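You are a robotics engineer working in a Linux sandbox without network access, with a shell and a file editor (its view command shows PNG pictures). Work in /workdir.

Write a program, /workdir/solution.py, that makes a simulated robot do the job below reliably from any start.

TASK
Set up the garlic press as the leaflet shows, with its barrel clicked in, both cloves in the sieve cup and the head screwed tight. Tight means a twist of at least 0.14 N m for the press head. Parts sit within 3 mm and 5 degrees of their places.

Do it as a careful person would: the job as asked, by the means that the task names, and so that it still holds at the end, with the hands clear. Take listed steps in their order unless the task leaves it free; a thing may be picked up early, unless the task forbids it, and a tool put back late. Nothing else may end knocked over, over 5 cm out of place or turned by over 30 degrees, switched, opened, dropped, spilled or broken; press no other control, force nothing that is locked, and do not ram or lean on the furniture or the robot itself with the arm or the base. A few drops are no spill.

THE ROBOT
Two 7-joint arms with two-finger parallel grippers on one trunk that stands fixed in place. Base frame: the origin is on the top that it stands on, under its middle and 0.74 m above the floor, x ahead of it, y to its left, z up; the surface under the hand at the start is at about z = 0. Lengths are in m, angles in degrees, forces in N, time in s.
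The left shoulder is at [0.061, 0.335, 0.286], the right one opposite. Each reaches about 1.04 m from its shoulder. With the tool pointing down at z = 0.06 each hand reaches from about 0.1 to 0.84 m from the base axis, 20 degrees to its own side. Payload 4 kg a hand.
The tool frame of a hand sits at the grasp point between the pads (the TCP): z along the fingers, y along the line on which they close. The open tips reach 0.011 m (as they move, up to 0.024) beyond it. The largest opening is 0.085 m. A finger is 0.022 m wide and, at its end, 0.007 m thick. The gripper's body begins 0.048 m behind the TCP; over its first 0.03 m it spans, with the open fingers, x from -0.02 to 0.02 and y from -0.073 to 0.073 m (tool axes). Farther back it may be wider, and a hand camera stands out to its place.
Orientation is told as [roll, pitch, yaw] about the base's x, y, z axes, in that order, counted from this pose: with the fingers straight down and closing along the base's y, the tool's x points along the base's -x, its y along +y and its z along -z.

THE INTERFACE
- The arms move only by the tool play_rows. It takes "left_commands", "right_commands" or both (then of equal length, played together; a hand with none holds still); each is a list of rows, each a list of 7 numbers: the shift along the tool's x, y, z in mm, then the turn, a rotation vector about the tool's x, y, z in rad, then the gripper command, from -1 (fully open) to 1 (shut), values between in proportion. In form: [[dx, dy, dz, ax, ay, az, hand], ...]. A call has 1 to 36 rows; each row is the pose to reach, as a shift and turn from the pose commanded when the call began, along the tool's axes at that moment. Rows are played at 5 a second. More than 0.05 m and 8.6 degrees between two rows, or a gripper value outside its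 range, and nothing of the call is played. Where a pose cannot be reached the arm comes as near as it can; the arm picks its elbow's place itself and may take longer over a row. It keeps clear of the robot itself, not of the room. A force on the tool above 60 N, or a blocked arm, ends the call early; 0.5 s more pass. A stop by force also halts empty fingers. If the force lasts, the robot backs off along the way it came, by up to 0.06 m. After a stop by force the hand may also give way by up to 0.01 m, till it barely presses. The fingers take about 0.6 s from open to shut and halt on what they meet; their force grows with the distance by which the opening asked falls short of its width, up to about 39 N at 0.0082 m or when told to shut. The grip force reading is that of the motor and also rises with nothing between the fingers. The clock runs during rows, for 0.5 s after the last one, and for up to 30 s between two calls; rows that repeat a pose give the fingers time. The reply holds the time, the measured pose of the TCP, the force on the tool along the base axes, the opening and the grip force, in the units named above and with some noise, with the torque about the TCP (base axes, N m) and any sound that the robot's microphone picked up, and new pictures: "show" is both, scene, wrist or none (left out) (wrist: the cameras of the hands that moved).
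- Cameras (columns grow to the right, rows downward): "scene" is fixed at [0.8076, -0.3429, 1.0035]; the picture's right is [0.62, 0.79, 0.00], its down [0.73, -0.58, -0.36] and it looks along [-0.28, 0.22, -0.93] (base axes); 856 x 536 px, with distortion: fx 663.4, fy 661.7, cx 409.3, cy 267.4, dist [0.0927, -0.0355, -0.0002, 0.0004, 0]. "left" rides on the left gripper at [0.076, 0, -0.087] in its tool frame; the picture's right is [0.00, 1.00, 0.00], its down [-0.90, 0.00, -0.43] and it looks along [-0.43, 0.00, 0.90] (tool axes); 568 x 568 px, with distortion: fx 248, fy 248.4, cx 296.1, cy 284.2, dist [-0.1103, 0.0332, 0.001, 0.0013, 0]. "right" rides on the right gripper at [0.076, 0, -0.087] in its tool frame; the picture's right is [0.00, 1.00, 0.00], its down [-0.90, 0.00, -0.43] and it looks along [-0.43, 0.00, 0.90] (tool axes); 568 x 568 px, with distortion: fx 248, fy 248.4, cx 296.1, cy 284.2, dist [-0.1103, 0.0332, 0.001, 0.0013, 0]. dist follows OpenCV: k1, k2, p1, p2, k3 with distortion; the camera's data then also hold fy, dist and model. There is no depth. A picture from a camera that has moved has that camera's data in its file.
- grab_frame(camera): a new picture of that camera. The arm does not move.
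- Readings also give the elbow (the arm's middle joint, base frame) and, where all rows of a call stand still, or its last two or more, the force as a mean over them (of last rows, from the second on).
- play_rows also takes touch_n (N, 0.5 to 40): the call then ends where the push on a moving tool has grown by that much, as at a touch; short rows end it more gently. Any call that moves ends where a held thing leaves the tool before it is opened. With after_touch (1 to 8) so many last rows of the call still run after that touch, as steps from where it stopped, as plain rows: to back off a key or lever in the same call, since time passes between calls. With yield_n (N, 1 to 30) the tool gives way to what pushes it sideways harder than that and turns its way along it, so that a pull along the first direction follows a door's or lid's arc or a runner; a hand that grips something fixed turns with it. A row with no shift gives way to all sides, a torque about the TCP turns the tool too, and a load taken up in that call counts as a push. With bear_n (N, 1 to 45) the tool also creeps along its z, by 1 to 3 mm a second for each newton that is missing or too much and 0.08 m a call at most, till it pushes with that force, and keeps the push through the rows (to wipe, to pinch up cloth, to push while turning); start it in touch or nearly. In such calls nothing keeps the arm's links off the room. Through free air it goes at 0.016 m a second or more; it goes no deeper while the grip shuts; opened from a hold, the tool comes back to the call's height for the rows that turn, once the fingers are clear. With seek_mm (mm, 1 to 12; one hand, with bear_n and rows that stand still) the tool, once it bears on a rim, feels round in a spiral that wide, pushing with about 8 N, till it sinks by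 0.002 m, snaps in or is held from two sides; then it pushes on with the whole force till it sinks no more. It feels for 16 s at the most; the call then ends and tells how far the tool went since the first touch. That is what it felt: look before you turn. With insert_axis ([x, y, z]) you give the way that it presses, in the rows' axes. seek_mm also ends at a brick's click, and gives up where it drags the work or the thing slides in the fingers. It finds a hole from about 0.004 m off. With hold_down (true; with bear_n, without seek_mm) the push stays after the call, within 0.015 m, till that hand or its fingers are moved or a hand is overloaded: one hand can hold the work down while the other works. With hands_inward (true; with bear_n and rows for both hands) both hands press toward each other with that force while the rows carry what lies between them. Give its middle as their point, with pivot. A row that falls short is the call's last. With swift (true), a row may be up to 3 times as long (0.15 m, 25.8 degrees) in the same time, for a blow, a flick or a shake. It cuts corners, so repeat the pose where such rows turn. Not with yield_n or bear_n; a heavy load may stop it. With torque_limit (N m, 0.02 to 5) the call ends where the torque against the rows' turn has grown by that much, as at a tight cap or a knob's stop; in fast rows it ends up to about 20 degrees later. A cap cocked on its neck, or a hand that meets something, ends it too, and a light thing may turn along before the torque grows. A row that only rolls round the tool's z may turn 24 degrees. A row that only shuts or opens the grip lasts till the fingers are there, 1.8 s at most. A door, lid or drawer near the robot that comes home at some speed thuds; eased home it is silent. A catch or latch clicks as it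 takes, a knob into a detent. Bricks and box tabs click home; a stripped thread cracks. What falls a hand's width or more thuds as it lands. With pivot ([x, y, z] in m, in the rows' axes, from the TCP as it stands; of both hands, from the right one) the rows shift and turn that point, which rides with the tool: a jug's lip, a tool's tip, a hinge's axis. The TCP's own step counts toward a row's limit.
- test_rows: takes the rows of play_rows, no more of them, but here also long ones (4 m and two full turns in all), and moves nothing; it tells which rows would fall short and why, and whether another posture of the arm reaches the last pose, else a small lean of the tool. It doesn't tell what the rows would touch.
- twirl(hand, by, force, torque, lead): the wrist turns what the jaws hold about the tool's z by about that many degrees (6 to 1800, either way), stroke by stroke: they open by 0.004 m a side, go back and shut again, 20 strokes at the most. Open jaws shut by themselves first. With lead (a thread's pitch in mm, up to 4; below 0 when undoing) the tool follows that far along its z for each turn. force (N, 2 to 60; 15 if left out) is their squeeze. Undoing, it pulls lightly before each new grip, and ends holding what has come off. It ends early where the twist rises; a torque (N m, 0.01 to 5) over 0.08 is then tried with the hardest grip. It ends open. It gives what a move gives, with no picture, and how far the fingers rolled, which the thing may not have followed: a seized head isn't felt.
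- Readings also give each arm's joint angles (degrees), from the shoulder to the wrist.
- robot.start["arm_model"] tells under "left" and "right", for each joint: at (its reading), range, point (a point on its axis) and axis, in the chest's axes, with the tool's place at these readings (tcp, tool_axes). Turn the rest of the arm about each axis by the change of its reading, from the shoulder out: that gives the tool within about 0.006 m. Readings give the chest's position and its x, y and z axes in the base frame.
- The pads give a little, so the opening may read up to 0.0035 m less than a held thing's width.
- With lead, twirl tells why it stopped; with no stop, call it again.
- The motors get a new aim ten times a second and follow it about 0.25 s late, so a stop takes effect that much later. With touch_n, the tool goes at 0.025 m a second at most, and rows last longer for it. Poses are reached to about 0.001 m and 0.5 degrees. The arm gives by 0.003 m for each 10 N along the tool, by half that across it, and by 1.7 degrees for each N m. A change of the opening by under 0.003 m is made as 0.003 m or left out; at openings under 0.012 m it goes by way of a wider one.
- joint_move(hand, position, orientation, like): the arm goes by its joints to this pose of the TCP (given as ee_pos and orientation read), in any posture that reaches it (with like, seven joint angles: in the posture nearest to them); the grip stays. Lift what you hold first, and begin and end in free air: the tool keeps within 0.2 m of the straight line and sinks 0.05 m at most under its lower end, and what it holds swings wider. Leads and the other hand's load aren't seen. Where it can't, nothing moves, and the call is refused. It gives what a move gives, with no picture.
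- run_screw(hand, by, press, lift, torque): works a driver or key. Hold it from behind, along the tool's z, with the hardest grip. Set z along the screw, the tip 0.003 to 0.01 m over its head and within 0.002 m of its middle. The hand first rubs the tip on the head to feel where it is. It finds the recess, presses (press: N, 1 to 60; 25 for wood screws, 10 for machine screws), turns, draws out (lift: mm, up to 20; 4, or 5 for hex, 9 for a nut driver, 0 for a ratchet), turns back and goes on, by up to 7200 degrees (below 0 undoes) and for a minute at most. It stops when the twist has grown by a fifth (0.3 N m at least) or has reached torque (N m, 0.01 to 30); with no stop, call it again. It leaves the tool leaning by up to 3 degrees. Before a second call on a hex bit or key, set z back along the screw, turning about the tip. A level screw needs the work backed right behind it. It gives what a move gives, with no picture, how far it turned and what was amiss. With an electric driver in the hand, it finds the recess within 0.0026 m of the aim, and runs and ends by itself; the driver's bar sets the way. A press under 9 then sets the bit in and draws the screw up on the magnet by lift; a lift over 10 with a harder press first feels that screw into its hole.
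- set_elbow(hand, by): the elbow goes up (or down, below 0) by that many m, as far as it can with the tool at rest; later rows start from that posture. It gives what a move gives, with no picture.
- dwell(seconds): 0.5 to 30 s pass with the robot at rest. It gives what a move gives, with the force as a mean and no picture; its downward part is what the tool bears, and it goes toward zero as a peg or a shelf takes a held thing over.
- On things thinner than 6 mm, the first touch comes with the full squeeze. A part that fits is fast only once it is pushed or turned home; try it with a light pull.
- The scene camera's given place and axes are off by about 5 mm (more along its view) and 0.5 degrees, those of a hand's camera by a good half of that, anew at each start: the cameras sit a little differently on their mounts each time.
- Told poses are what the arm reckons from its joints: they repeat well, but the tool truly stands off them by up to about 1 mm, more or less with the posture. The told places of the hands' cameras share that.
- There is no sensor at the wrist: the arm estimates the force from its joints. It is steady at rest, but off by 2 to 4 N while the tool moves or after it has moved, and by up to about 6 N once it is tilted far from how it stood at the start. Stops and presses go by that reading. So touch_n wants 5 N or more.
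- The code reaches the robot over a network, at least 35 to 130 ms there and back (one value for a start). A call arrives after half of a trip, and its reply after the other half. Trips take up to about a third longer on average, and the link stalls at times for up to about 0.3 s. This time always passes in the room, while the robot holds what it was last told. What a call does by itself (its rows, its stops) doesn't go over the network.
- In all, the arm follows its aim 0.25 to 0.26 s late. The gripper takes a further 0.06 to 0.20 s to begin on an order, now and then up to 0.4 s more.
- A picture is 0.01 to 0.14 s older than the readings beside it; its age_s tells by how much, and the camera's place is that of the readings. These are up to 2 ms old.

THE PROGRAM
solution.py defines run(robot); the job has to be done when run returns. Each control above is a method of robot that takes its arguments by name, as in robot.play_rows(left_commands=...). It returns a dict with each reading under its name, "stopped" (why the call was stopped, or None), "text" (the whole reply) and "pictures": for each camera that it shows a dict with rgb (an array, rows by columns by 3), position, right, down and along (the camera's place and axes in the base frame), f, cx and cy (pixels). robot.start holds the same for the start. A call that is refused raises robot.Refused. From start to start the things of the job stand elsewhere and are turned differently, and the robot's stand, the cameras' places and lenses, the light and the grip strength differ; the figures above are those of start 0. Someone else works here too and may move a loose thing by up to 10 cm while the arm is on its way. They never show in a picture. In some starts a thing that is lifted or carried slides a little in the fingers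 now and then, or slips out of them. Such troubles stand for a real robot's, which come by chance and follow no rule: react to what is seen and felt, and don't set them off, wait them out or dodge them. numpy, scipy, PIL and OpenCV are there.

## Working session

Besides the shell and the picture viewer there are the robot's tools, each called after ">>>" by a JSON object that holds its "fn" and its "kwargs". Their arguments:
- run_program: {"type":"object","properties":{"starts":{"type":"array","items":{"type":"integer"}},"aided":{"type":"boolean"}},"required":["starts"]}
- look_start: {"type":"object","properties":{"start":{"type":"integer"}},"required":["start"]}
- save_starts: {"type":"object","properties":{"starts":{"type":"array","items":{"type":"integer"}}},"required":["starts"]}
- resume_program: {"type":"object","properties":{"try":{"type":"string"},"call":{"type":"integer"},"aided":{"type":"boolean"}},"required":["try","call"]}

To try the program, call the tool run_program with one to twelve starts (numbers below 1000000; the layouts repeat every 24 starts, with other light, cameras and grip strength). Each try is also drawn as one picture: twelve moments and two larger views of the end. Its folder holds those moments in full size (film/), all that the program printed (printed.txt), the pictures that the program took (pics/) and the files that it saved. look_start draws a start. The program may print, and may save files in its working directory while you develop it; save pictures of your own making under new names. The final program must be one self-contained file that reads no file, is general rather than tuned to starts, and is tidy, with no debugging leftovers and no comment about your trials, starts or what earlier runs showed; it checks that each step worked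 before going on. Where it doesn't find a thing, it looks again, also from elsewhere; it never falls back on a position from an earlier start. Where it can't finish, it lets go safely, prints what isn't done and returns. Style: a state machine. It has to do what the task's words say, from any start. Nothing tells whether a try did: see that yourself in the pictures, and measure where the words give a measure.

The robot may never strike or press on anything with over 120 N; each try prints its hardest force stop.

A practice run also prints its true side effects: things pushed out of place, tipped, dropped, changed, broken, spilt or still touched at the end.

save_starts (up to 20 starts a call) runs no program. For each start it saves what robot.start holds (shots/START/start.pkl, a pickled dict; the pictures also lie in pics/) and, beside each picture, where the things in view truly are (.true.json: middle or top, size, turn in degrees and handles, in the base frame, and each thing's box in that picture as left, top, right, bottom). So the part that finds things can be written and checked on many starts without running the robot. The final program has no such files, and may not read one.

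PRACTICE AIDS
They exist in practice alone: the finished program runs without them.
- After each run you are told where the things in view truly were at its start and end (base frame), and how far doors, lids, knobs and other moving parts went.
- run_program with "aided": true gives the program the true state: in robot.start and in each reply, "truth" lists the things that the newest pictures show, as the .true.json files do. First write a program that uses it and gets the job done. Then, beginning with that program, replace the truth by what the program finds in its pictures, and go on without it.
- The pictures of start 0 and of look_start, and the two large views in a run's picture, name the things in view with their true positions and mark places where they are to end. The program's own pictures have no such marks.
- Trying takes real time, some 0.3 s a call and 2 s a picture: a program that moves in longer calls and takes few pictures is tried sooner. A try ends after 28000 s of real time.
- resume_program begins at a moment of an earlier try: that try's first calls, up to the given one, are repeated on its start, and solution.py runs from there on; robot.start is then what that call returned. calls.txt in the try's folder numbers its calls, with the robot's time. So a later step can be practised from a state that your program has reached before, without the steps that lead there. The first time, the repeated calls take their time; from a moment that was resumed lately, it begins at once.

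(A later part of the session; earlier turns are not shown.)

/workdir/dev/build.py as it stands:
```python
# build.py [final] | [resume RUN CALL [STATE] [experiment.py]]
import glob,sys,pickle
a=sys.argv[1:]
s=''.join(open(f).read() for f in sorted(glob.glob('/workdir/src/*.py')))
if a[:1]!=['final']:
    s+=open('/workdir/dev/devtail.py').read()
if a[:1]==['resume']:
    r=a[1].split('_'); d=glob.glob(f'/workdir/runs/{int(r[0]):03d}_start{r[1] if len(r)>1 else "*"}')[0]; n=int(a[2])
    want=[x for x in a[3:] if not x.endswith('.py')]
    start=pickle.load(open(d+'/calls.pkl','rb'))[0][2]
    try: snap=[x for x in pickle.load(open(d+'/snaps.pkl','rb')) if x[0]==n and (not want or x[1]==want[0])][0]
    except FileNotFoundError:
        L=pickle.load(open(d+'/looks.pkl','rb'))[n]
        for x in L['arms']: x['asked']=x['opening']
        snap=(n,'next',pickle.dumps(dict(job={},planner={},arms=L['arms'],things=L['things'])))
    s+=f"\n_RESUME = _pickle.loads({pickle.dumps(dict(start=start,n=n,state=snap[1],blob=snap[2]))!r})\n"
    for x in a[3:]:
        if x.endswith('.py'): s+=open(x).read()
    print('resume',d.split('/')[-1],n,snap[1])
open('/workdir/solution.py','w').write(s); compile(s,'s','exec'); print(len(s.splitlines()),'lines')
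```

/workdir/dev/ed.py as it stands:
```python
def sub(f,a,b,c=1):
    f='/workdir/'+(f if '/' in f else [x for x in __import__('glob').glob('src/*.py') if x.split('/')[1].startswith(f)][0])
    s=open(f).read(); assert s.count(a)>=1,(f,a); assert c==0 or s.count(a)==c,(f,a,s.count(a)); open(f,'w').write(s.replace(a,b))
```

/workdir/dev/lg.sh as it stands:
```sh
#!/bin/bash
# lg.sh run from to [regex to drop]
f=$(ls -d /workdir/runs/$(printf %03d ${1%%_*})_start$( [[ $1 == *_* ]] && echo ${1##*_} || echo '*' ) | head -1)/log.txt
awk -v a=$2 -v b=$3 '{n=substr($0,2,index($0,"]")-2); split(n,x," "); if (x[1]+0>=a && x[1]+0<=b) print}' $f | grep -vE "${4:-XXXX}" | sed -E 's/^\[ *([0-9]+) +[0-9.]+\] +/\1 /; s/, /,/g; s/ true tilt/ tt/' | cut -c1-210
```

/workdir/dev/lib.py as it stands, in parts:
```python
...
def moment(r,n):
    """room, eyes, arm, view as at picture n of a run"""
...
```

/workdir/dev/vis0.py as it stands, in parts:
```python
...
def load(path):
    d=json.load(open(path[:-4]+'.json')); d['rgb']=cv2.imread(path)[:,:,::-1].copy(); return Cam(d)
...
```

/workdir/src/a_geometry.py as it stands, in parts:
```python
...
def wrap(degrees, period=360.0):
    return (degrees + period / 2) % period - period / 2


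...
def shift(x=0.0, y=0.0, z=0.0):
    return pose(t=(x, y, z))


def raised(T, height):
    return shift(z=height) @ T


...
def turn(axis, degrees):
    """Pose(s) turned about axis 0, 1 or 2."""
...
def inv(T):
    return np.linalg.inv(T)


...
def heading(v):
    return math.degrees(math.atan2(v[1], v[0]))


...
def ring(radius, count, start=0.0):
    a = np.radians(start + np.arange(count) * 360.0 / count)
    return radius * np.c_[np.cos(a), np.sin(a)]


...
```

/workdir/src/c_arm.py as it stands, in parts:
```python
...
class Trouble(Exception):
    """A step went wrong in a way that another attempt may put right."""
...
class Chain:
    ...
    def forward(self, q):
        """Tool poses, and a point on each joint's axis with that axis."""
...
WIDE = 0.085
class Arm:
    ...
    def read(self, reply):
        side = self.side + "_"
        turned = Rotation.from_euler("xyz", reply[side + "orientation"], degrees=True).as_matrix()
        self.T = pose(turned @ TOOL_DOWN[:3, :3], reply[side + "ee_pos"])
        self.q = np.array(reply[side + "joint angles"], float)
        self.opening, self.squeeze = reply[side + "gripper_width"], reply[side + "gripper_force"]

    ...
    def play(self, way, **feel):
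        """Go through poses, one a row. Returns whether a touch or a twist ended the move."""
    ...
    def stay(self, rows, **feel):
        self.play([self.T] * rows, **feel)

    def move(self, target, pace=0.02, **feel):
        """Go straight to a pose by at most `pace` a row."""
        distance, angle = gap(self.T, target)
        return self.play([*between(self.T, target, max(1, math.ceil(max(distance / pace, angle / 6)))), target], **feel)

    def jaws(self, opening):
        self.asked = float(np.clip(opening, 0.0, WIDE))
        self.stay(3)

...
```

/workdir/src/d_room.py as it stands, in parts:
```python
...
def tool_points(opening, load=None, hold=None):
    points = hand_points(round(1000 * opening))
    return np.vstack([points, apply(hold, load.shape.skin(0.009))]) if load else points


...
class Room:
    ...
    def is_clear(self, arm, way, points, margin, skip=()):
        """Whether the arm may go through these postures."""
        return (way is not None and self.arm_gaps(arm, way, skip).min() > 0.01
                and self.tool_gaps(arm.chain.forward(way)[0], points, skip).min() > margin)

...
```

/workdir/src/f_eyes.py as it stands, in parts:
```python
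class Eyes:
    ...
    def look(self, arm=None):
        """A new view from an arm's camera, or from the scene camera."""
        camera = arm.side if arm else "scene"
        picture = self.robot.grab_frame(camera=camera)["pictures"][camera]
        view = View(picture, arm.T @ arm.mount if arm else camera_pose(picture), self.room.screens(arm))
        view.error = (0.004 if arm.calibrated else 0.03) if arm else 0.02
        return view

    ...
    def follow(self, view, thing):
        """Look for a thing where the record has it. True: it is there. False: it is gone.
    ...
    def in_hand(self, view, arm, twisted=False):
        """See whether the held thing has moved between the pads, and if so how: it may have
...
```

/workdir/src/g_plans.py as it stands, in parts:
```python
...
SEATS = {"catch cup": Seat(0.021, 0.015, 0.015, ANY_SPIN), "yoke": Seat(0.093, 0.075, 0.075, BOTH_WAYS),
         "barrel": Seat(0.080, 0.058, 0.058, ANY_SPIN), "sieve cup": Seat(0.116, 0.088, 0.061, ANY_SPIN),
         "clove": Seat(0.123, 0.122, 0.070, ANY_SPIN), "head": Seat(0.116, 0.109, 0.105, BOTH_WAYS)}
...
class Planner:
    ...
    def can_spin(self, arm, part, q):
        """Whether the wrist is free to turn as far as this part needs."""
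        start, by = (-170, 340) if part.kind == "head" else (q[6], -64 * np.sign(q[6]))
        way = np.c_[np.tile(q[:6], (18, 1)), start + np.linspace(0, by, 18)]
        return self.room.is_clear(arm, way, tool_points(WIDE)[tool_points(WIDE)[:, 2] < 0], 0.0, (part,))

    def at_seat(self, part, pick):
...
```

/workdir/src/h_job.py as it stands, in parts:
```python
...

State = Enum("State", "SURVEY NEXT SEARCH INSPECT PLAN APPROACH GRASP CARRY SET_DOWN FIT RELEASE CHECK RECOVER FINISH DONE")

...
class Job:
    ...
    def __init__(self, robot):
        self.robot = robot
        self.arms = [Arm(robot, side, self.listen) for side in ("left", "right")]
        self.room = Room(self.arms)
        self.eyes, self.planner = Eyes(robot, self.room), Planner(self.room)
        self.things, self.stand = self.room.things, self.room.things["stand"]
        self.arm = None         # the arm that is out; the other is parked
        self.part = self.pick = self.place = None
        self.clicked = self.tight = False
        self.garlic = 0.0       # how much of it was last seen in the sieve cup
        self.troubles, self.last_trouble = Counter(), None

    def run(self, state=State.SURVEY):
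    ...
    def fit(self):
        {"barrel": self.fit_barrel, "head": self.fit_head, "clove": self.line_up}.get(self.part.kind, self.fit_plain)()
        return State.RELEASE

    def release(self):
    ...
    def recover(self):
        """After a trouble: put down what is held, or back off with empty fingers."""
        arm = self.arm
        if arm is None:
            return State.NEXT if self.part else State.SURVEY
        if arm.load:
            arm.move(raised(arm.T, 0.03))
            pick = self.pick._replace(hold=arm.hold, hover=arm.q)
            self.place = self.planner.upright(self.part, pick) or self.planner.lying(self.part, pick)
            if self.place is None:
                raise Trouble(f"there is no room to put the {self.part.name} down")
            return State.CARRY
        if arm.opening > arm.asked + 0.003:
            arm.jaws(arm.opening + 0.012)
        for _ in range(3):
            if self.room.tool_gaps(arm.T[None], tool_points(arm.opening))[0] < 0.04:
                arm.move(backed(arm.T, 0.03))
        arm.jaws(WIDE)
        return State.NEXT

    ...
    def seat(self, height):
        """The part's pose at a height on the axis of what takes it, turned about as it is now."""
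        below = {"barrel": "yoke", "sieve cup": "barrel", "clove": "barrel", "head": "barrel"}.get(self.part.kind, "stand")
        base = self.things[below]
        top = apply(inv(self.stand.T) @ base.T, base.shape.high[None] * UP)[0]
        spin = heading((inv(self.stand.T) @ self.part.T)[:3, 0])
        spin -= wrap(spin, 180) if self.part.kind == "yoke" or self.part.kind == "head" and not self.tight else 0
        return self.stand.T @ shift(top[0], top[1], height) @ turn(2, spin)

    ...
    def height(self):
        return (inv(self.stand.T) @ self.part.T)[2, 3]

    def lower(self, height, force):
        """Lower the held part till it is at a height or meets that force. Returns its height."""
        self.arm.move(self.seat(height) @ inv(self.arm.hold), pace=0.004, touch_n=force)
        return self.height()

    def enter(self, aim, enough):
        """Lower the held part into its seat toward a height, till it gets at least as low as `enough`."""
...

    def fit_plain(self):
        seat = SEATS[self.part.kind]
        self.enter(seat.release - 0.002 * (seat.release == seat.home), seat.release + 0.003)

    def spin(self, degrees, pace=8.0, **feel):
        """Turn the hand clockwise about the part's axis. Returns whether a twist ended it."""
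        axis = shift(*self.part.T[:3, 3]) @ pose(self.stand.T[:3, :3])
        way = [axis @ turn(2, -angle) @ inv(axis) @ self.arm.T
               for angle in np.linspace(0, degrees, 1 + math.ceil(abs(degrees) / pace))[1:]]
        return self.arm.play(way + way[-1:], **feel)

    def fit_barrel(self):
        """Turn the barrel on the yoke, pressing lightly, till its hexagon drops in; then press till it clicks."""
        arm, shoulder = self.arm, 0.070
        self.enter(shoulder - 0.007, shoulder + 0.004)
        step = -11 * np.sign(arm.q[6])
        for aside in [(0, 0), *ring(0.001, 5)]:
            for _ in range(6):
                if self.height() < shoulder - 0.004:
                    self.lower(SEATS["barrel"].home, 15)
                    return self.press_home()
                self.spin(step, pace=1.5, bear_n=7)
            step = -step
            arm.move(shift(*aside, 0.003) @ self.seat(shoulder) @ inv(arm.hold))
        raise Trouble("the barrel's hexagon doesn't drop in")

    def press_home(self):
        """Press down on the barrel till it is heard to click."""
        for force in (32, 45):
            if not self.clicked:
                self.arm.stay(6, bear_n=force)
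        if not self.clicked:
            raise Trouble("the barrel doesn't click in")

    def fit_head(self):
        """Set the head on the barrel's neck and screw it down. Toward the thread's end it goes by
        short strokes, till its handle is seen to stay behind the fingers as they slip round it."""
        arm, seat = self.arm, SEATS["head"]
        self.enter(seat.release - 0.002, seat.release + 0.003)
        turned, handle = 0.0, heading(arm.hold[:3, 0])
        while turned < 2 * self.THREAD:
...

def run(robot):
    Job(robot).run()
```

>>> {"fn": "resume_program", "kwargs": {"try": "022_start1", "call": 138, "aided": true}}

```text
start 1: the program ran to its end; ended at 368 s after 99 calls; force stops 3, the hardest at 60 N; side effects: none; picture: runs/025_start1/film.png
truly, at the start (base frame, m): press stand middle [0.452, -0.216, 0.044], turned -95.0 degrees; steel catch cup middle [0.501, -0.063, 0.016], turned 105.0 degrees; press yoke middle [0.706, -0.064, 0.005], turned 47.0 degrees; steel sieve cup middle [0.85, -0.231, 0.022], turned -141.0 degrees; plump garlic clove middle [0.252, -0.045, 0.011], turned 6.0 degrees; plump garlic clove middle [0.289, -0.036, 0.011], turned 22.0 degrees; brass barrel middle [0.72, -0.248, 0.029], turned -80.0 degrees; press head middle [0.598, -0.246, 0.027], turned 102.0 degrees; leaflet middle [0.571, 0.219, 0.133], turned 5.0 degrees; white saucer middle [0.272, -0.041, 0.008], turned 13.0 degrees
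truly, at the end (base frame, m): press stand middle [0.461, -0.229, 0.044], turned -104.0 degrees; steel catch cup middle [0.46, -0.229, 0.031], turned 106.0 degrees; press yoke middle [0.46, -0.229, 0.075], turned 76.0 degrees; steel sieve cup middle [0.619, -0.259, 0.025], turned -96.0 degrees; brass barrel middle [0.62, -0.259, 0.029], turned -58.0 degrees; press head middle [0.62, -0.259, 0.085], turned -91.0 degrees
205:fit: the right arm stopped short: out of reach
209:carry: the right arm did not arrive
211:carry: the right arm did not arrive
213:carry: the right arm did not arrive
215:carry: the right arm did not arrive
217:carry: the right arm did not arrive
219:carry: the right arm did not arrive
221:carry: the right arm stopped short: stopped (right hand): the force on the tool passed its limit at 60 N (the readings are from after the stop); the commanded pose is now the measured one
223:carry: the right arm did not arrive
225:carry: the right arm did not arrive
227:carry: the right arm stopped short: stopped (right hand): the force on the tool passed its limit at 60 N (the readings are from after the stop); the commanded pose is now the measured one
229:carry: the right arm stopped short: stopped (right hand): the force on the tool passed its limit at 60 N (the readings are from after the stop); the commanded pose is now the measured one
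231:carry: the right arm did not arrive
233:carry: the right arm did not arrive
Not done: the head is not in place; the barrel is not clicked in; the head is not tight. Last trouble: the right arm did not arrive
calls 237 robot 368s cpu 21s wall 197s
```

```bash
cd /workdir; dev/lg.sh 25 0 210 'follow (stand|saucer|second)|pic right' | cut -c1-190; python - <<'E'
import pickle
C=pickle.load(open('runs/025_start1/calls.pkl','rb'))
print(C[205][2]['text'][-900:]); print(C[205][1])
E
```

```text
138 STATE CHECK first clove
139 play_ r 3  [455.0,-214.8,206.4] [0.1,-0.1,-139.8] F [-0.1,1.2,-0.5] Mz -0.24 w 0.0851 0.2 q7 23.5 
140 joint r 0  [411.5,-238.9,163.6] [0.1,5.0,-149.8] F [0.2,0.4,-1.6] Mz -0.13 w 0.0851 0.1 q7 18.6 
141 follow head True m0.75 s0.94 M3.2 (634.0,-251.4,27.0) lean90.0 yaw171.4 d1.4   ERR[ 1.4 -0.1  0. ] tt90 yaw102.0
141 garlic 0.157
141 STATE NEXT first clove
141 STATE PLAN second clove
141 plan right w14 a0 tilt0 c2.4+0.9 SEAT (452.8,-216.3,122.0) lean0.0 yaw-124.6
141 STATE APPROACH second clove
142 joint r 0  [251.7,-41.6,122.6] [0.3,0.0,-85.7] F [1.4,0.7,-0.9] Mz 0.01 w 0.0851 0.1 q7 36.7 
143 play_ r 3  [251.7,-41.7,122.6] [0.2,0.0,-85.7] F [0.4,-1.4,0.0] Mz -0.1 w 0.0237 0.0 q7 36.8 
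144 play_ r 2  [251.9,-41.1,123.1] [0.2,0.0,-85.7] F [0.2,-1.4,-1.5] Mz -0.09 w 0.0237 0.1 q7 36.7 
145 follow head True m0.89 s0.48 M2.1 (637.2,-252.8,27.0) lean90.0 yaw171.7 d1.4   ERR[ 4.6 -1.8  0. ] tt90 yaw102.0
146 play_ r 4  [251.5,-40.8,72.8] [-0.3,-0.2,-85.2] F [0.4,0.2,-2.2] Mz -0.03 w 0.0237 0.1 q7 36.7 
147 STATE GRASP second clove
148 play_ r 2  [252.5,-41.5,60.5] [-0.2,-0.1,-86.1] F [-0.8,-1.2,-0.1] Mz -0.01 w 0.0237 0.1 q7 36.0 
149 play_ r 3 {'touch_n': 9} [251.8,-41.6,32.4] [0.2,0.1,-86.1] F [-0.2,0.7,0.5] Mz 0.05 w 0.0237 0.1 q7 35.3 
150 play_ r 3  [251.8,-41.5,32.5] [0.2,0.2,-86.1] F [-0.1,0.8,0.7] Mz 0.05 w 0.0147 2.5 q7 35.3 
151 play_ r 4  [252.3,-41.7,67.6] [0.3,0.2,-86.1] F [0.4,-0.4,0.3] Mz -0.18 w 0.0147 3.0 q7 35.4 
151 STATE CARRY second clove
152 joint r 0  [347.6,-86.8,138.3] [0.5,-0.1,-101.8] F [-1.3,1.8,-0.5] Mz -0.07 w 0.0147 2.9 q7 35.8 
153 joint r 0  [454.3,-214.6,169.7] [0.0,0.1,-124.7] F [-0.3,1.0,-0.6] Mz 0.06 w 0.0147 3.2 q7 39.5 
153 STATE FIT second clove
154 in_hand [] vs nominal [-0.2  0.  -0.3  0.  -0.2 -0. ] (452.5,-217.2,148.4) lean0.1 yaw-124.7   ERR[ 0.5 -0.2  0.4] tt9 yaw-33.0
154 follow head True m0.80 s1.00 M3.7 (634.1,-251.7,27.0) lean90.0 yaw170.8 d1.4   ERR[ 1.6 -0.1  0. ] tt90 yaw102.0
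155 play_ r 3  [454.1,-212.4,157.9] [0.0,0.1,-124.6] F [-0.4,-0.6,-0.2] Mz -0.05 w 0.0147 2.7 q7 39.1 
156 in_hand [] vs nominal [-0.2  0.  -0.3  0.  -0.2 -0. ] (452.3,-215.0,136.6) lean0.1 yaw-124.6   ERR[ 0.3 -0.  -0.4] tt9 yaw-32.0
156 follow head True m0.75 s1.00 M3.3 (633.8,-251.2,27.0) lean90.0 yaw170.8 d1.4   ERR[1.3 0.4 0. ] tt90 yaw102.0
157 play_ r 2  [454.9,-213.3,148.4] [0.0,0.1,-124.7] F [1.0,2.0,-0.4] Mz -0.2 w 0.0147 2.3 q7 39.3 
157 STATE RELEASE second clove
158 play_ r 3  [454.8,-213.3,148.4] [0.0,0.1,-124.6] F [0.9,2.0,-0.3] Mz -0.2 w 0.0232 0.0 q7 39.3 
159 play_ r 4  [454.9,-213.5,208.8] [0.0,0.1,-124.7] F [0.9,1.8,-1.2] Mz -0.09 w 0.0232 0.2 q7 39.1 
159 STATE CHECK second clove
160 play_ r 3  [454.8,-213.5,208.8] [0.0,0.1,-124.7] F [1.0,1.9,-1.4] Mz -0.11 w 0.0851 0.0 q7 39.1 
161 joint r 0  [418.9,-248.6,163.0] [0.0,5.1,-135.0] F [-0.8,0.0,-0.1] Mz 0.0 w 0.0851 0.1 q7 38.6 
162 follow head True m0.76 s1.00 M3.5 (633.9,-251.6,27.0) lean90.0 yaw171.4 d1.4   ERR[ 1.3 -0.3  0. ] tt90 yaw102.0
162 garlic 0.369
162 STATE NEXT second clove
162 STATE PLAN head
162 plan right w25 a75 tilt15 c1.9+4.1 STAGE (620.0,-250.9,7.0) lean15.0 yaw-90.0
162 STATE APPROACH head
163 joint r 0  [545.6,-243.1,163.0] [0.4,11.5,-178.7] F [-0.9,1.5,-2.0] Mz -0.28 w 0.0851 0.0 q7 3.2 
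164 joint r 0  [577.6,-243.4,129.7] [-0.1,14.8,171.2] F [-2.5,-1.8,-2.3] Mz -0.08 w 0.0851 0.0 q7 -3.6 
165 play_ r 3  [577.7,-243.2,129.4] [0.0,14.8,171.6] F [-0.1,0.4,-2.6] Mz -0.11 w 0.0416 0.1 q7 -3.2 
166 play_ r 2  [577.9,-243.1,129.6] [-0.3,15.2,171.0] F [-0.4,-0.8,-2.4] Mz -0.08 w 0.0416 0.0 q7 -3.5 
167 follow head True m0.85 s1.00 M4.4 (633.1,-251.1,27.0) lean90.0 yaw171.5 d0.8   ERR[0.5 0.1 0. ] tt90 yaw102.0
168 play_ r 4  [589.6,-245.4,81.4] [0.3,15.0,171.5] F [0.0,1.1,-0.3] Mz -0.18 w 0.0416 0.1 q7 -1.2 
169 follow head True m0.75 s1.00 M4.1 (633.3,-251.1,27.0) lean90.0 yaw171.5 d0.6   ERR[0.7 0.  0. ] tt90 yaw102.0
169 STATE GRASP head
170 play_ r 2  [593.3,-244.6,69.4] [0.3,15.0,171.6] F [-0.2,2.0,-0.6] Mz -0.3 w 0.0416 0.1 q7 -0.8 
171 play_ r 3 {'touch_n': 9} [600.4,-246.0,42.5] [-0.4,15.0,171.3] F [-1.8,-0.4,0.0] Mz -0.05 w 0.0416 0.0 q7 0.8 
172 play_ r 3  [600.0,-246.1,42.5] [-0.4,14.9,171.3] F [-2.1,0.4,-0.4] Mz -0.1 w 0.026 36.3 q7 0.8 
173 play_ r 4  [600.4,-246.3,77.8] [-0.4,14.9,171.3] F [-1.1,-0.4,-1.3] Mz -0.1 w 0.026 36.7 q7 -0.8 
173 STATE CARRY head
174 joint r 0  [584.9,-229.9,92.3] [13.8,-11.4,-143.4] F [-1.1,1.9,-4.2] Mz -0.04 w 0.026 37.0 q7 20.6 
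175 joint r 0  [619.6,-244.0,78.1] [0.3,-60.1,-90.4] F [0.0,2.6,-2.4] Mz -0.13 w 0.026 37.2 q7 50.1 
175 STATE SET_DOWN head
176 in_hand ['m0.80 s0.93 M4.3','m0.68 s0.93 M3.1','m0.55 s0.95 M1.9','m0.60 s0.91 M2.4','m0.56 s0.95 M2.0','m0.72 s0.93 M3.5'] vs nominal [ 0.3  0.  -0.   0.   0.1 -0. ] (619.7,-250.3,41.6)
177 play_ r 3  [620.1,-244.6,55.1] [-0.4,-60.1,-89.3] F [0.0,0.4,-2.8] Mz -0.12 w 0.026 36.5 q7 49.3 
178 play_ r 5 {'touch_n': 6} [620.0,-245.0,44.8] [-0.4,-60.4,-90.0] F [-0.4,2.5,2.1] Mz -0.05 w 0.026 36.5 q7 48.9 
178 STATE RELEASE head
179 play_ r 3  [620.0,-244.9,44.7] [-0.4,-60.5,-90.0] F [0.4,1.9,-0.9] Mz -0.01 w 0.0407 0.1 q7 48.9 
180 play_ r 4  [619.9,-193.2,71.9] [0.5,-60.2,-90.7] F [1.0,-0.6,-0.2] Mz -0.24 w 0.0407 0.0 q7 51.7 
181 follow head True m0.86 s1.00 M4.0 (618.8,-262.3,0.0) lean0.0 yaw-89.6 d2.6   ERR[ 0.8 -4.3  0. ] tt0 yaw90.0
181 STATE NEXT head
181 STATE PLAN head
181 plan right w54 a0 tilt0 c1.1+0.9 SEAT (452.9,-216.3,109.0) lean0.0 yaw-94.7
181 STATE APPROACH head
182 joint r 0  [619.7,-193.2,111.1] [0.5,-60.1,-90.7] F [-1.1,0.3,-1.4] Mz 0.0 w 0.0407 0.2 q7 53.7 
183 joint r 0  [616.8,-252.0,139.1] [-9.6,-21.0,-85.7] F [-0.5,-0.9,-0.6] Mz -0.12 w 0.0407 0.0 q7 72.7 
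184 joint r 0  [618.8,-261.9,115.9] [0.1,0.0,-89.8] F [-0.9,-0.2,-1.7] Mz -0.13 w 0.0407 0.0 q7 82.0 
185 play_ r 3  [618.8,-262.2,115.7] [0.1,0.0,-89.8] F [-0.5,0.9,-1.7] Mz -0.15 w 0.0699 0.1 q7 82.0 
186 play_ r 2  [618.6,-262.2,114.6] [0.1,0.0,-89.3] F [0.2,0.7,-1.4] Mz -0.07 w 0.0699 0.1 q7 82.5 
187 follow head True m0.74 s1.00 M3.4 (618.7,-259.6,0.0) lean0.0 yaw-89.4 d0.9   ERR[ 0.7 -1.6  0. ] tt0 yaw90.0
188 play_ r 4  [618.4,-259.4,65.0] [-0.1,0.0,-89.3] F [0.6,0.7,-0.6] Mz 0.03 w 0.0699 0.1 q7 81.8 
189 follow head True m0.81 s1.00 M3.9 (618.7,-258.3,0.0) lean0.0 yaw-89.5 d0.8   ERR[ 0.7 -0.3  0. ] tt0 yaw90.0
189 STATE GRASP head
190 play_ r 2  [618.5,-259.1,53.4] [-0.1,0.0,-89.8] F [0.2,0.7,-0.2] Mz -0.01 w 0.0699 0.0 q7 82.2 
191 play_ r 3 {'touch_n': 9} [619.0,-257.9,25.2] [-0.1,0.0,-89.8] F [-1.1,0.7,-2.7] Mz 0.16 w 0.0699 0.1 q7 81.9 
192 play_ r 3  [619.1,-257.9,25.5] [-0.2,0.0,-89.4] F [-1.1,-0.2,-0.6] Mz 0.11 w 0.0541 37.3 q7 82.3 
193 play_ r 4  [619.3,-257.9,60.1] [-0.1,0.0,-89.4] F [0.7,0.9,-3.5] Mz -0.12 w 0.0541 36.6 q7 82.1 
193 STATE CARRY head
194 joint r 0  [489.9,-220.0,175.1] [-0.1,-0.2,-93.5] F [-0.1,-0.4,-2.6] Mz -0.12 w 0.0541 36.8 q7 72.2 
195 joint r 0  [452.6,-216.1,166.6] [0.1,0.1,-94.5] F [-1.7,-0.1,-3.3] Mz 0.06 w 0.0541 37.2 q7 69.4 
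195 STATE FIT head
196 in_hand ['m0.96 s0.65 M3.3','m0.95 s0.66 M3.3','m0.45 s0.78 M0.7','m0.57 s0.73 M1.4','m0.77 s0.63 M2.2','m0.95 s0.66 M3.3'] vs nominal [-0.4 -0.   0.3 -0.   0.   0. ] (452.6,-216.5,141.1
197 play_ r 3  [452.4,-215.3,155.2] [0.1,0.1,-95.0] F [-2.8,0.2,-1.6] Mz 0.06 w 0.0541 35.7 q7 68.9 
198 in_hand ['m0.95 s0.65 M3.2','m0.94 s0.66 M3.2','m0.59 s0.77 M1.6','m0.57 s0.73 M1.3','m0.68 s0.63 M1.7','m0.94 s0.66 M3.2'] vs nominal [-0.4 -0.   0.3 -0.   0.   0. ] (452.4,-215.7,129.7
199 play_ r 2  [452.9,-215.6,145.4] [-0.3,-0.2,-95.0] F [0.4,-0.9,-1.6] Mz -0.03 w 0.0541 36.7 q7 68.7 
200 play_ r 5 {'touch_n': 8} [452.8,-215.3,134.7] [-0.1,0.1,-94.6] F [-0.7,0.2,1.8] Mz -0.02 w 0.0541 36.6 q7 69.3 
201 play_ r 13 {'bear_n': 8,'torque_limit': 0.6} [452.9,-216.1,134.1] [-0.2,0.6,172.9] F [-1.8,-2.0,6.7] Mz -0.04 w 0.0541 36.8 q7 -9.3 
202 in_hand ['m0.88 s0.66 M2.9','m0.88 s0.67 M2.9','m0.62 s0.66 M1.4','m0.61 s0.65 M1.4','m0.88 s0.66 M2.9'] vs nominal [-0.4  0.   0.3  0.   0.  -0.3] (452.8,-216.0,108.6) lean0.6 yaw173.2 
203 play_ r 23 {'bear_n': 8,'torque_limit': 0.6} [452.1,-215.9,133.1] [-0.2,0.9,1.6] F [-3.0,-1.5,5.7] Mz -0.04 w 0.0541 36.8 q7 -151.9 
204 in_hand ['m0.84 s0.66 M2.6','m0.83 s0.66 M2.7','m0.61 s0.65 M1.4','m0.58 s0.66 M1.2','m0.83 s0.66 M2.7'] vs nominal [-0.4  0.   0.3  0.   0.  -0.1] (452.1,-216.0,107.6) lean0.9 yaw1.7   
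205 play_ r 36 {'bear_n': 8,'torque_limit': 0.6} [455.6,-222.3,135.5] [-0.1,-0.8,-52.5] F [5.4,-13.7,9.4] Mz -0.05 w 0.0536 36.7 q7 -176.4  right hand out of reach,approached as far as the a
205 TROUBLE fit Trouble('the right arm stopped short: out of reach')
205 STATE RECOVER head
206 play_ r 3  [451.9,-216.8,159.3] [-0.1,0.8,-52.1] F [1.2,2.6,-4.2] Mz -0.12 w 0.0536 36.6 q7 -175.5 
206 STATE CARRY head
207 joint r 0  [438.9,-285.6,181.3] [-8.9,11.4,-35.8] F [-1.3,1.0,-5.9] Mz -0.05 w 0.0536 37.2 q7 -159.4 
208 joint r 0  [457.5,-339.1,144.9] [5.9,24.0,24.7] F [-0.8,-1.6,-5.7] Mz -0.27 w 0.0536 36.7 q7 -122.6 
209 joint r 0  [622.8,-263.7,73.6] [-0.2,0.4,90.0] F [-6.2,-5.4,16.7] Mz -0.13 w 0.0536 36.5 q7 -83.9 
209 TROUBLE carry Trouble('the right arm did not arrive')
209 STATE RECOVER head
210 play_ r 3  [619.9,-260.2,89.9] [0.1,0.2,89.9] F [1.0,0.7,-4.0] Mz -0.06 w 0.0536 36.7 q7 -84.5 
210 STATE CARRY head

left_orientation: [-12.8, -15.7, 40.1]
left_force: [1.3, -2.7, 1.0]
left_moment: [0.38, 0.2, 0.24]
left_gripper_width: 0.0851
left_gripper_force: 0.1
left_joint angles: [3.0, -15.1, 1.3, 65.1, 1.0, 109.9, 140.5]
left_elbow: [-0.049, 0.3411, 0.6922]
right_ee_pos: [0.4556, -0.2223, 0.1355]
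right_orientation: [-0.1, -0.8, -52.5]
right_force: [5.4, -13.7, 9.4]
right_moment: [-0.13, -0.16, -0.05]
right_gripper_width: 0.0536
right_gripper_force: 36.7
right_joint angles: [58.9, 84.0, 117.8, 109.9, -73.7, 112.8, -176.4]
right_elbow: [0.2889, 0.021, 0.3251]
right hand out of reach, approached as far as the arm can: row 7 (row 7: joint 6, 7 at its end (1 is at the shoulder); short by 0.0 m and 1.0 degrees)
right joints allow a turn about the tool's z of: [0.0, -360.0]
chest position: [-0.0001, 0.0001, 0.2857]
chest axes: [[1.0, 0.0, 0.0001], [0.0, 1.0, -0.0001], [-0.0001, 0.0001, 1.0]]
heard: pop
{'right_commands': [[-0.012065115782722291, -0.0010783783933598912, -0.0001857708730734764, -0.002151348208402821, 0.000478037087918974, 0.13694698172054565, 1.0], [-0.023870110766488484, -0.00379417625409606, -0.0003617397217881013, -0.0043026964168056455, 0.0009560741758379433, 0.2738939634410914, 1.0], [-0.03519387710154698, -0.008096526620843258, -0.0005246106452305721, -0.006454044625208465, 0.0014341112637569142, 0.41084094516163705, 1.0], [-0.04582432036215334, -0.013904846363960166, -0.0006713330669705364, -0.00860539283361129, 0.0019121483516758827, 0.5477879268821829, 1.0], [-0.05556233208142691, -0.02111034551005586, -0.0007991588723832432, -0.01075674104201411, 0.002390185439594852, 0.6847349086027282, 1.0], [-0.06422551905727047, -0.029578064880630972, -0.0009056938809481885, -0.012908089250416933, 0.0028682225275138205, 0.821681890323274, 1.0], [-0.0716516195818917, -0.03914940388086152, -0.0009889426892950581, -0.015059437458819758, 0.0033462596154327905, 0.95862887204382, 1.0], [-0.07770154260750006, -0.04964509109323112, -0.0010473460451965177, -0.01721078566722257, 0.00382429670335176, 1.0955758537643652, 1.0], [-0.08226197292515725, -0.06086854203449232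, -0.0010798100523179421, -0.019362133875625402, 0.004302333791270732, 1.2325228354849112, 1.0], [-0.08524749356125794, -0.0726095411891503, -0.0010857266589947567, -0.021513482084028222, 0.004780370879189698, 1.3694698172054565, 1.0], [-0.08660218564027211, -0.08464817935063818, -0.001064985047039002, -0.023664830292431042, 0.005258407967108666, 1.5064167989260018, 1.0], [-0.08630067574549871, -0.09675897252617305, -0.0010179737073845452, -0.025816178500833866, 0.0057364450550276575, 1.6433637806465475, 1.0], [-0.08434861116496384, -0.10871508525822637, -0.000945573163546598, -0.027967526709236693, 0.006214482142946623, 1.7803107623670937, 1.0], [-0.08078255411686497, -0.1202925792572751, -0.0008491394795639984, -0.030118874917639524, 0.006692519230865594, 1.9172577440876393, 1.0], [-0.07566929693852975, -0.13127460777256905, -0.0007304788607054302, -0.03227022312604234, 0.007170556318784565, 2.054204725808185, 1.0], [-0.06910461106413024, -0.14145547713637074, -0.0005918138233362846, -0.034421571334445164, 0.0076485934067035315, 2.191151707528731, 1.0], [-0.06121145322368626, -0.15064449941201707, -0.0004357415670785958, -0.03657291954284799, 0.008126630494622502, 2.328098689249277, 1.0], [-0.052137662460094436, -0.15866956398338794, -0.0002651853291124606, -0.038724267751250804, 0.008604667582541466, 2.4650456709698223, 1.0], [-0.042053191100510645, -0.1653803611911253, -8.33396320842894e-05, -0.040875615959653624, 0.009082704670460434, 2.6019926526903676, 1.0], [-0.031146921544322748, -0.17065119763656766, 0.00010638954958674951, -0.04302696416805644, 0.009560741758379399, 2.738939634410913, 1.0], [-0.01962312849251857, -0.17438335042160857, 0.00030044858362332505, -0.04517831237645927, 0.01003877884629837, 2.875886616131459, 1.0], [-0.007697652875338079, -0.1765069162318056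, 0.0004952027394533598, -0.047329660584862085, 0.010516815934217336, 3.012833597852005, 1.0], [0.004406140851564988, -0.17698212062644547, 0.000687004266891611, 0.049210976555574354, -0.010934850915529084, -3.1325913120357898, 1.0], [0.016461548330126696, -0.17580006301556872, 0.0008722607185984721, 0.047059628347171534, -0.01045681382761011, -2.9956443303152436, 1.0], [0.028242771478281803, -0.17298288336761725, 0.0010475022365619147, 0.04490828013876871, -0.009978776739691136, -2.8586973485946983, 1.0], [0.03952914769295157, -0.16858334752747894, 0.0012094465428047485, 0.04275693193036587, -0.009500739651772167, -2.721750366874152, 1.0], [0.05010928286652838, -0.1626838589111057, 0.0013550604164580538, 0.04060558372196305, -0.009022702563853194, -2.5848033851536063, 1.0], [0.05978501080361465, -0.1553949150872591, 0.0014816165060105302, 0.03845423551356023, -0.00854466547593422, -2.4478564034330605, 1.0], [0.0683751048791148, -0.1468530381551203, 0.0015867444127515284, 0.03630288730515741, -0.008066628388015251, -2.3109094217125152, 1.0], [0.07571867241690233, -0.13721821768247766, 0.0016684750884232713, 0.03415153909675459, -0.007588591300096276, -2.1739624399919695, 1.0], [0.08167816821419427, -0.1266709140968214, 0.0017252777153586862, 0.032000190888351765, -0.007110554212177309, -2.0370154582714237, 1.0], [0.08614197076628471, -0.11540867865697524, 0.001756088378990217, 0.029848842679948938, -0.006632517124258336, -1.900068476550878, 1.0], [0.08902647294017907, -0.10364245331306865, 0.0017603299948265594, 0.027697494471546128, -0.006154480036339368, -1.763121494830333, 1.0], [0.09027764793823057, -0.09159261975902333, 0.0017379231172787168, 0.025546146263143287, -0.005676442948420395, -1.6261745131097864, 1.0], [0.0898720612215742, -0.0794848716773322, 0.0016892874276919212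, 0.023394798054740484, -0.005198405860501445, -1.4892275313892416, 1.0], [0.08781730943974164, -0.06754598749111884, 0.0016153338738000844, 0.021243449846337668, -0.004720368772582474, -1.3522805496686958, 1.0]], 'bear_n': 8, 'torque_limit': 0.6}
```

```bash
cd /workdir
python - <<'E'
import sys; sys.path.insert(0,'dev')
from ed import sub
s=open('src/h_job.py').read()
a=s.index('    def fit_plain(self):'); b=s.index('def run(robot):')
s=s[:a]+'''    def fit_plain(self):
        seat = SEATS[self.part.kind]
        self.enter(seat.release - 0.002 * (seat.release - seat.home < 0.005), seat.release + 0.003)

    def spin(self, degrees, pace=8.0, **feel):
        """Turn the hand clockwise about the part's axis. Returns the angle that it went."""
        arm, before = self.arm, self.arm.T
        axis = shift(*self.part.T[:3, 3]) @ turn(2, heading(self.part.T[:3, 0]))
        tool = inv(arm.hold) if arm.load else inv(axis) @ arm.T
        way = axis @ turn(2, -np.linspace(0, degrees, 1 + math.ceil(abs(degrees) / pace))[1:]) @ tool
        arm.play([*way, way[-1]], **feel)
        return degrees / 2 + wrap(heading(before[:3, 0]) - heading(arm.T[:3, 0]) - degrees / 2)

    def fit_barrel(self):
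        """Turn the barrel on the yoke, pressing lightly, till its hexagon drops in."""
        arm, shoulder = self.arm, 0.070
        self.enter(shoulder - 0.007, shoulder + 0.004)
        step = math.copysign(11, arm.q[6])
        for aside in [(0, 0), *ring(0.001, 5)]:
            for _ in range(6):
                if self.height() < shoulder - 0.004:
                    self.lower(SEATS["barrel"].home, 15)
                    return
                self.spin(step, pace=1.5, bear_n=7)
            step = -step
            arm.move(shift(*aside, 0.003) @ self.seat(shoulder) @ inv(arm.hold))
        raise Trouble("the barrel's hexagon doesn't drop in")

    def press_home(self):
        """Press down, ever harder, till the barrel is heard to click."""
        arm = self.arm
        for force in (32, 45):
            if not self.clicked:
                arm.stay(6, bear_n=force)
        if not self.clicked:
            arm.move(raised(arm.T, -0.015), pace=0.002, touch_n=40)
        if not self.clicked:
            raise Trouble("the barrel doesn't click in")

    def screw(self):
        """Screw the head down. Toward the thread's end it goes by short strokes, till its
        handle is seen to stay behind the fingers as they slip round it."""
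        arm, handle = self.arm, heading(self.arm.hold[:3, 0])
        while abs(wrap(heading(arm.hold[:3, 0]) - handle, 180)) < 7:
            if self.turned > 2 * self.THREAD:
                raise Trouble("the head's thread doesn't take")
            stroke = max(18, self.THREAD - 60 - self.turned)
            if arm.q[6] < (-55 if stroke > 40 else -115):
                self.regrip()
            self.turned += self.spin(min(stroke, arm.q[6] + 135, 180), bear_n=8, torque_limit=0.6)
            self.eyes.in_hand(self.eyes.look(arm), arm, twisted=True)
        self.tight = self.height() < SEATS["head"].home + 0.002
        if not self.tight:
            raise Trouble("the head jams on its thread")

    def regrip(self):
        """Let go of the head, turn the wrist back over its handle by half a turn and take it again."""
        arm = self.arm
        arm.load, height = None, arm.T[2, 3]
        arm.jaws(WIDE)
        arm.move(raised(arm.T, 0.018))
        self.spin(-180)
        arm.move(raised(arm.T, height - arm.T[2, 3]), touch_n=9)
        arm.jaws(0.0)
        arm.load, arm.hold = self.part, inv(arm.T) @ self.part.T


'''+s[b:]
open('src/h_job.py','w').write(s)
sub('h','''        {"barrel": self.fit_barrel, "head": self.fit_head, "clove": self.line_up}.get(self.part.kind, self.fit_plain)()
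        return State.RELEASE
''','''        {"barrel": self.fit_barrel, "clove": self.line_up}.get(self.part.kind, self.fit_plain)()
        self.part.seated = True
        return State.FASTEN

    def fasten(self):
        if self.part.kind == "head" and not self.tight:
            self.screw()
        if self.part.kind in ("barrel", "head"):
            self.press_home()
        return State.RELEASE
''')
sub('h','SET_DOWN FIT RELEASE','SET_DOWN FIT FASTEN RELEASE')
sub('h','''        self.clicked = self.tight = False
''','''        self.clicked = self.tight = False
        self.turned = 0.0       # how far the head has been screwed on
''')
sub('h','''if self.part.kind == "yoke" or self.part.kind == "head" and not self.tight else 0''','''if self.part.kind == "yoke" or self.part.kind == "head" and not self.part.seated else 0''')
sub('h','''        if arm.load:
            arm.move(raised(arm.T, 0.03))
''','''        if arm.load and self.part.seated:
            return State.RELEASE
        if arm.load:
            arm.move(raised(arm.T, 0.03))
''')
sub('g','''        start, by = (-170, 340) if part.kind == "head" else (q[6], -64 * np.sign(q[6]))
        way = np.c_[np.tile(q[:6], (18, 1)), start + np.linspace(0, by, 18)]
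        return self.room.is_clear(arm, way, tool_points(WIDE)[tool_points(WIDE)[:, 2] < 0], 0.0, (part,))
''','''        T, points = arm.chain.forward(q[None])[0][0], tool_points(WIDE)
        turns = (q[6] + 150, q[6] - 110) if part.kind == "head" else (math.copysign(70, q[6]),)
        return all(self.room.is_clear(arm, arm.chain.follow(q, *(T @ turn(2, np.linspace(0, by, 5)))),
                                      points[points[:, 2] < 0], 0.0, (part,)) for by in turns)
''')
E
python - <<'E'
import sys; sys.path.insert(0,'/workdir/dev')
from lib import *
room,eyes,arm,v=moment(25,198); T=arm.T
for by in (-170,-90,90,170):
    w=arm.chain.follow(arm.q,*(T@turn(2,np.linspace(0,by,5)))); print(by,None if w is None else np.round(w[-1]),np.round(arm.q))
C=pickle.load(open('runs/025_start1/calls.pkl','rb'))
for n in (200,201,203): print(C[n][2]['right_joint angles'],C[n][2]['right_elbow'])
E
python dev/build.py resume 25 195
```

```text
-170 None [ 16.  24.  -0. 107.   0.  49.  69.]
-90 [ -1.  26. -23. 106.  13.  50. 146.] [ 16.  24.  -0. 107.   0.  49.  69.]
90 [ 32.  25.  22. 108. -12.  50.  -9.] [ 16.  24.  -0. 107.   0.  49.  69.]
170 [ 47.  28.  43. 108. -24.  53. -77.] [ 16.  24.  -0. 107.   0.  49.  69.]
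[15.6, 26.0, -0.5, 108.3, 0.1, 45.7, 69.3] [0.2389, -0.2862, 0.664]
[32.6, 26.5, 22.8, 109.6, -14.0, 45.9, -9.3] [0.2238, -0.2329, 0.6611]
[58.8, 40.7, 66.8, 109.2, -42.8, 61.2, -151.9] [0.2121, -0.096, 0.6011]
resume 025_start1 195 fit
1955 lines
```

>>> {"fn": "resume_program", "kwargs": {"try": "025_start1", "call": 195, "aided": true}}

```text
start 1: the program ran to its end; ended at 390 s after 43 calls; force stops 0; side effects: none; picture: runs/026_start1/film.png
truly, at the start (base frame, m): press stand middle [0.452, -0.216, 0.044], turned -95.0 degrees; steel catch cup middle [0.501, -0.063, 0.016], turned 105.0 degrees; press yoke middle [0.706, -0.064, 0.005], turned 47.0 degrees; steel sieve cup middle [0.85, -0.231, 0.022], turned -141.0 degrees; plump garlic clove middle [0.252, -0.045, 0.011], turned 6.0 degrees; plump garlic clove middle [0.289, -0.036, 0.011], turned 22.0 degrees; brass barrel middle [0.72, -0.248, 0.029], turned -80.0 degrees; press head middle [0.598, -0.246, 0.027], turned 102.0 degrees; leaflet middle [0.571, 0.219, 0.133], turned 5.0 degrees; white saucer middle [0.272, -0.041, 0.008], turned 13.0 degrees
truly, at the end (base frame, m): press stand middle [0.452, -0.216, 0.044], turned -95.0 degrees; steel catch cup middle [0.452, -0.216, 0.031], turned 116.0 degrees; press yoke middle [0.452, -0.216, 0.075], turned 85.0 degrees; steel sieve cup middle [0.452, -0.216, 0.083], turned -136.0 degrees; brass barrel middle [0.452, -0.216, 0.087], turned -97.0 degrees; press head middle [0.452, -0.216, 0.14], turned 84.0 degrees
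The garlic press is set up.
calls 238 robot 390s cpu 9s wall 145s
```

```bash
cd /workdir; dev/lg.sh 26 0 999 'follow (stand|saucer|second)|pic right' | sed -E "s/in_hand \[.*,'(m[^']*)'\] vs nominal/in_hand \1/" | cut -c1-170
```

```text
195 STATE FIT head
196 in_hand m0.95 s0.66 M3.2 [-0.4 -0.   0.3 -0.   0.   0. ] (452.6,-216.5,141.1) lean0.1 yaw-94.5  
197 play_ r 3  [452.2,-215.6,154.9] [-0.3,-0.2,-95.0] F [0.5,-0.3,-1.8] Mz 0.03 w 0.0541 36.1 q7 68.7 
198 in_hand m0.94 s0.66 M3.2 [-0.4 -0.   0.3 -0.   0.   0. ] (452.0,-216.1,129.4) lean0.4 yaw-95.0  
199 play_ r 2  [453.1,-215.3,145.3] [0.1,0.1,-94.6] F [-0.5,1.2,-4.2] Mz 0.07 w 0.0541 36.6 q7 69.3 
200 play_ r 5 {'touch_n': 8} [452.9,-215.3,134.6] [0.0,0.1,-94.5] F [0.5,0.3,1.0] Mz -0.06 w 0.0541 36.9 q7 69.2 
200 STATE FASTEN head
201 play_ r 24 {'bear_n': 8,'torque_limit': 0.6} [452.8,-216.4,133.4] [0.0,0.1,85.3] F [-1.6,-0.2,4.1] Mz -0.14 w 0.0541 36.6 q7 -82.7 
202 in_hand m0.91 s0.66 M3.1 [-0.4  0.   0.3  0.   0.  -0.3] (452.8,-216.0,107.9) lean0.1 yaw85.6   ERR[-0.2  0.  -0.1]
203 play_ r 3  [452.7,-216.4,133.4] [0.0,0.1,85.2] F [0.2,0.3,-1.1] Mz -0.16 w 0.0849 0.1 q7 -82.7 
204 play_ r 2  [452.7,-215.4,149.0] [-0.1,0.1,85.2] F [-1.6,0.3,-0.5] Mz -0.22 w 0.0849 0.2 q7 -84.2 
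205 play_ r 24  [452.8,-217.1,148.4] [-0.1,0.1,-94.7] F [-1.8,1.3,-0.3] Mz 0.06 w 0.0849 0.1 q7 68.7 
206 play_ r 2 {'touch_n': 9} [453.2,-217.3,133.6] [-0.1,0.1,-94.8] F [-0.5,-0.5,0.2] Mz 0.08 w 0.0849 0.0 q7 68.6 
207 play_ r 3  [452.8,-217.3,133.8] [0.0,0.1,-94.8] F [-0.8,0.3,1.3] Mz 0.07 w 0.0541 36.4 q7 68.5 
208 play_ r 24 {'bear_n': 8,'torque_limit': 0.6} [452.7,-214.5,132.3] [-0.1,0.3,85.0] F [-1.9,0.4,6.4] Mz -0.01 w 0.0541 37.2 q7 -83.8 
209 in_hand m0.86 s0.70 M3.0 [   1.3   -0.1    0.7    0.3    0.  -179.5] (452.7,-215.8,106.4) lean0.1 yaw-95.5   ERR[ 0
210 play_ r 3  [452.7,-214.5,132.3] [-0.1,0.3,85.0] F [0.4,0.9,0.1] Mz -0.01 w 0.0851 0.1 q7 -83.8 
211 play_ r 2  [452.8,-215.1,146.9] [-0.1,0.3,85.0] F [0.2,0.5,-1.3] Mz -0.17 w 0.0849 0.0 q7 -85.1 
212 play_ r 24  [452.6,-216.1,147.0] [-0.4,0.3,-94.9] F [-0.9,1.5,-1.9] Mz 0.0 w 0.0849 0.1 q7 68.0 
213 play_ r 2 {'touch_n': 9} [452.6,-216.2,132.3] [-0.4,0.3,-95.0] F [0.3,1.1,0.4] Mz 0.08 w 0.0849 0.0 q7 67.8 
214 play_ r 3  [452.8,-216.2,132.6] [-0.4,0.3,-95.0] F [1.2,0.8,-0.1] Mz 0.05 w 0.0541 37.0 q7 67.8 
215 play_ r 24 {'bear_n': 8,'torque_limit': 0.6} [452.4,-215.7,131.4] [-0.5,0.4,85.4] F [-3.0,-2.4,7.2] Mz -0.06 w 0.0541 36.3 q7 -84.0 
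216 in_hand m0.83 s0.68 M2.7 [ 0.4 -0.2  1.  -0.5 -0.4  1. ] (452.6,-216.1,105.2) lean0.0 yaw84.4   ERR[ 0.6 -0.1 -0.8]
217 play_ r 3  [452.4,-215.6,131.3] [-0.5,0.4,85.4] F [-1.2,-1.5,0.1] Mz -0.08 w 0.0851 0.0 q7 -84.1 
218 play_ r 2  [452.7,-215.3,146.1] [-0.6,0.3,85.3] F [0.6,0.0,0.7] Mz -0.14 w 0.0851 0.1 q7 -85.5 
219 play_ r 24  [452.4,-217.2,145.6] [-0.6,0.6,-94.6] F [1.0,1.4,0.8] Mz -0.07 w 0.0849 0.1 q7 68.6 
220 play_ r 2 {'touch_n': 9} [451.8,-217.7,131.5] [-0.6,0.6,-94.7] F [2.2,1.5,-2.1] Mz 0.12 w 0.0849 0.1 q7 68.4 
221 play_ r 3  [452.5,-217.3,132.1] [-0.6,0.4,-94.7] F [1.8,3.7,-0.3] Mz 0.08 w 0.0541 36.4 q7 68.2 
222 play_ r 16 {'bear_n': 8,'torque_limit': 0.6} [451.3,-215.7,131.1] [-0.7,0.6,145.2] F [-0.7,1.6,7.0] Mz -0.01 w 0.0541 36.8 q7 -34.1 
223 in_hand m0.81 s0.72 M2.8 [  1.2  -0.1   1.7  -0.6   1.  179.1] (452.4,-216.3,104.2) lean0.2 yaw-33.9   ERR[ 0.3 -0.
224 play_ r 4 {'bear_n': 8,'torque_limit': 0.6} [451.5,-215.4,131.0] [-0.7,0.5,127.4] F [-1.1,-0.2,8.3] Mz 0.02 w 0.0541 37.1 q7 -49.2 
225 in_hand m0.82 s0.72 M2.8 [  1.2  -0.1   1.7  -0.6   1.  179.3] (452.4,-216.3,104.1) lean0.2 yaw-51.9   ERR[ 0.3 -0.
226 play_ r 4 {'bear_n': 8,'torque_limit': 0.6} [452.0,-215.2,130.9] [-0.5,0.3,109.5] F [-2.4,-0.5,8.8] Mz -0.01 w 0.0541 36.4 q7 -64.2 
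227 in_hand m0.81 s0.72 M2.8 [   1.2   -0.     1.7    0.6   -0.9 -179.6] (452.4,-216.3,104.0) lean0.1 yaw-70.9   ERR[ 0
228 play_ r 4 {'bear_n': 8,'torque_limit': 0.6} [452.4,-215.0,130.8] [-0.5,0.4,91.5] F [-2.8,0.5,7.6] Mz 0.15 w 0.0541 36.6 q7 -79.3 
229 in_hand m0.82 s0.71 M2.8 [   1.2   -0.     1.7    0.6   -0.9 -179.6] (452.4,-216.2,103.9) lean0.1 yaw-88.9   ERR[ 0
230 play_ r 4 {'bear_n': 8,'torque_limit': 0.6} [452.7,-214.3,129.8] [-0.5,0.4,74.3] F [0.0,-1.8,8.1] Mz 0.48 w 0.0541 36.7 q7 -93.7 
231 in_hand m0.56 s0.71 M1.2 [  1.2  -0.3   1.7  -0.5   0.9 168.6] (452.6,-215.5,102.9) lean0.2 yaw-94.3   ERR[ 0.7  0.
231 STATE RELEASE head
232 play_ r 3  [452.7,-214.3,129.8] [-0.5,0.4,74.4] F [1.2,-1.3,1.1] Mz -0.07 w 0.0704 0.1 q7 -93.6 
233 play_ r 5  [451.7,-214.0,186.7] [-0.5,0.4,73.4] F [0.1,-0.6,-0.4] Mz -0.12 w 0.0704 0.0 q7 -99.5 
233 STATE CHECK head
234 play_ r 3  [451.7,-214.1,186.7] [-0.5,0.4,73.4] F [0.0,-0.6,-0.3] Mz -0.13 w 0.0851 0.0 q7 -99.5 
235 joint r 0  [427.8,-185.5,233.4] [1.6,3.6,110.4] F [-0.4,-0.8,-1.2] Mz -0.22 w 0.0851 0.1 q7 -91.8 
236 joint r 0  [429.1,-174.8,198.2] [0.0,5.0,120.0] F [-2.2,0.8,-0.9] Mz -0.15 w 0.0851 0.1 q7 -89.9 
237 measure head ['m0.87 s1.00 M3.8 (0.6,0.3,103.8) lean0.2 yaw179.6']   ERR[ 1.1 -0.2 -0. ] tt0 yaw84.0
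237 STATE NEXT head
237 STATE FINISH 
238 joint r 0  [297.1,-329.0,603.5] [-20.2,0.0,90.1] F [0.8,0.6,-1.4] Mz -0.16 w 0.0851 0.0 q7 -89.5 
```

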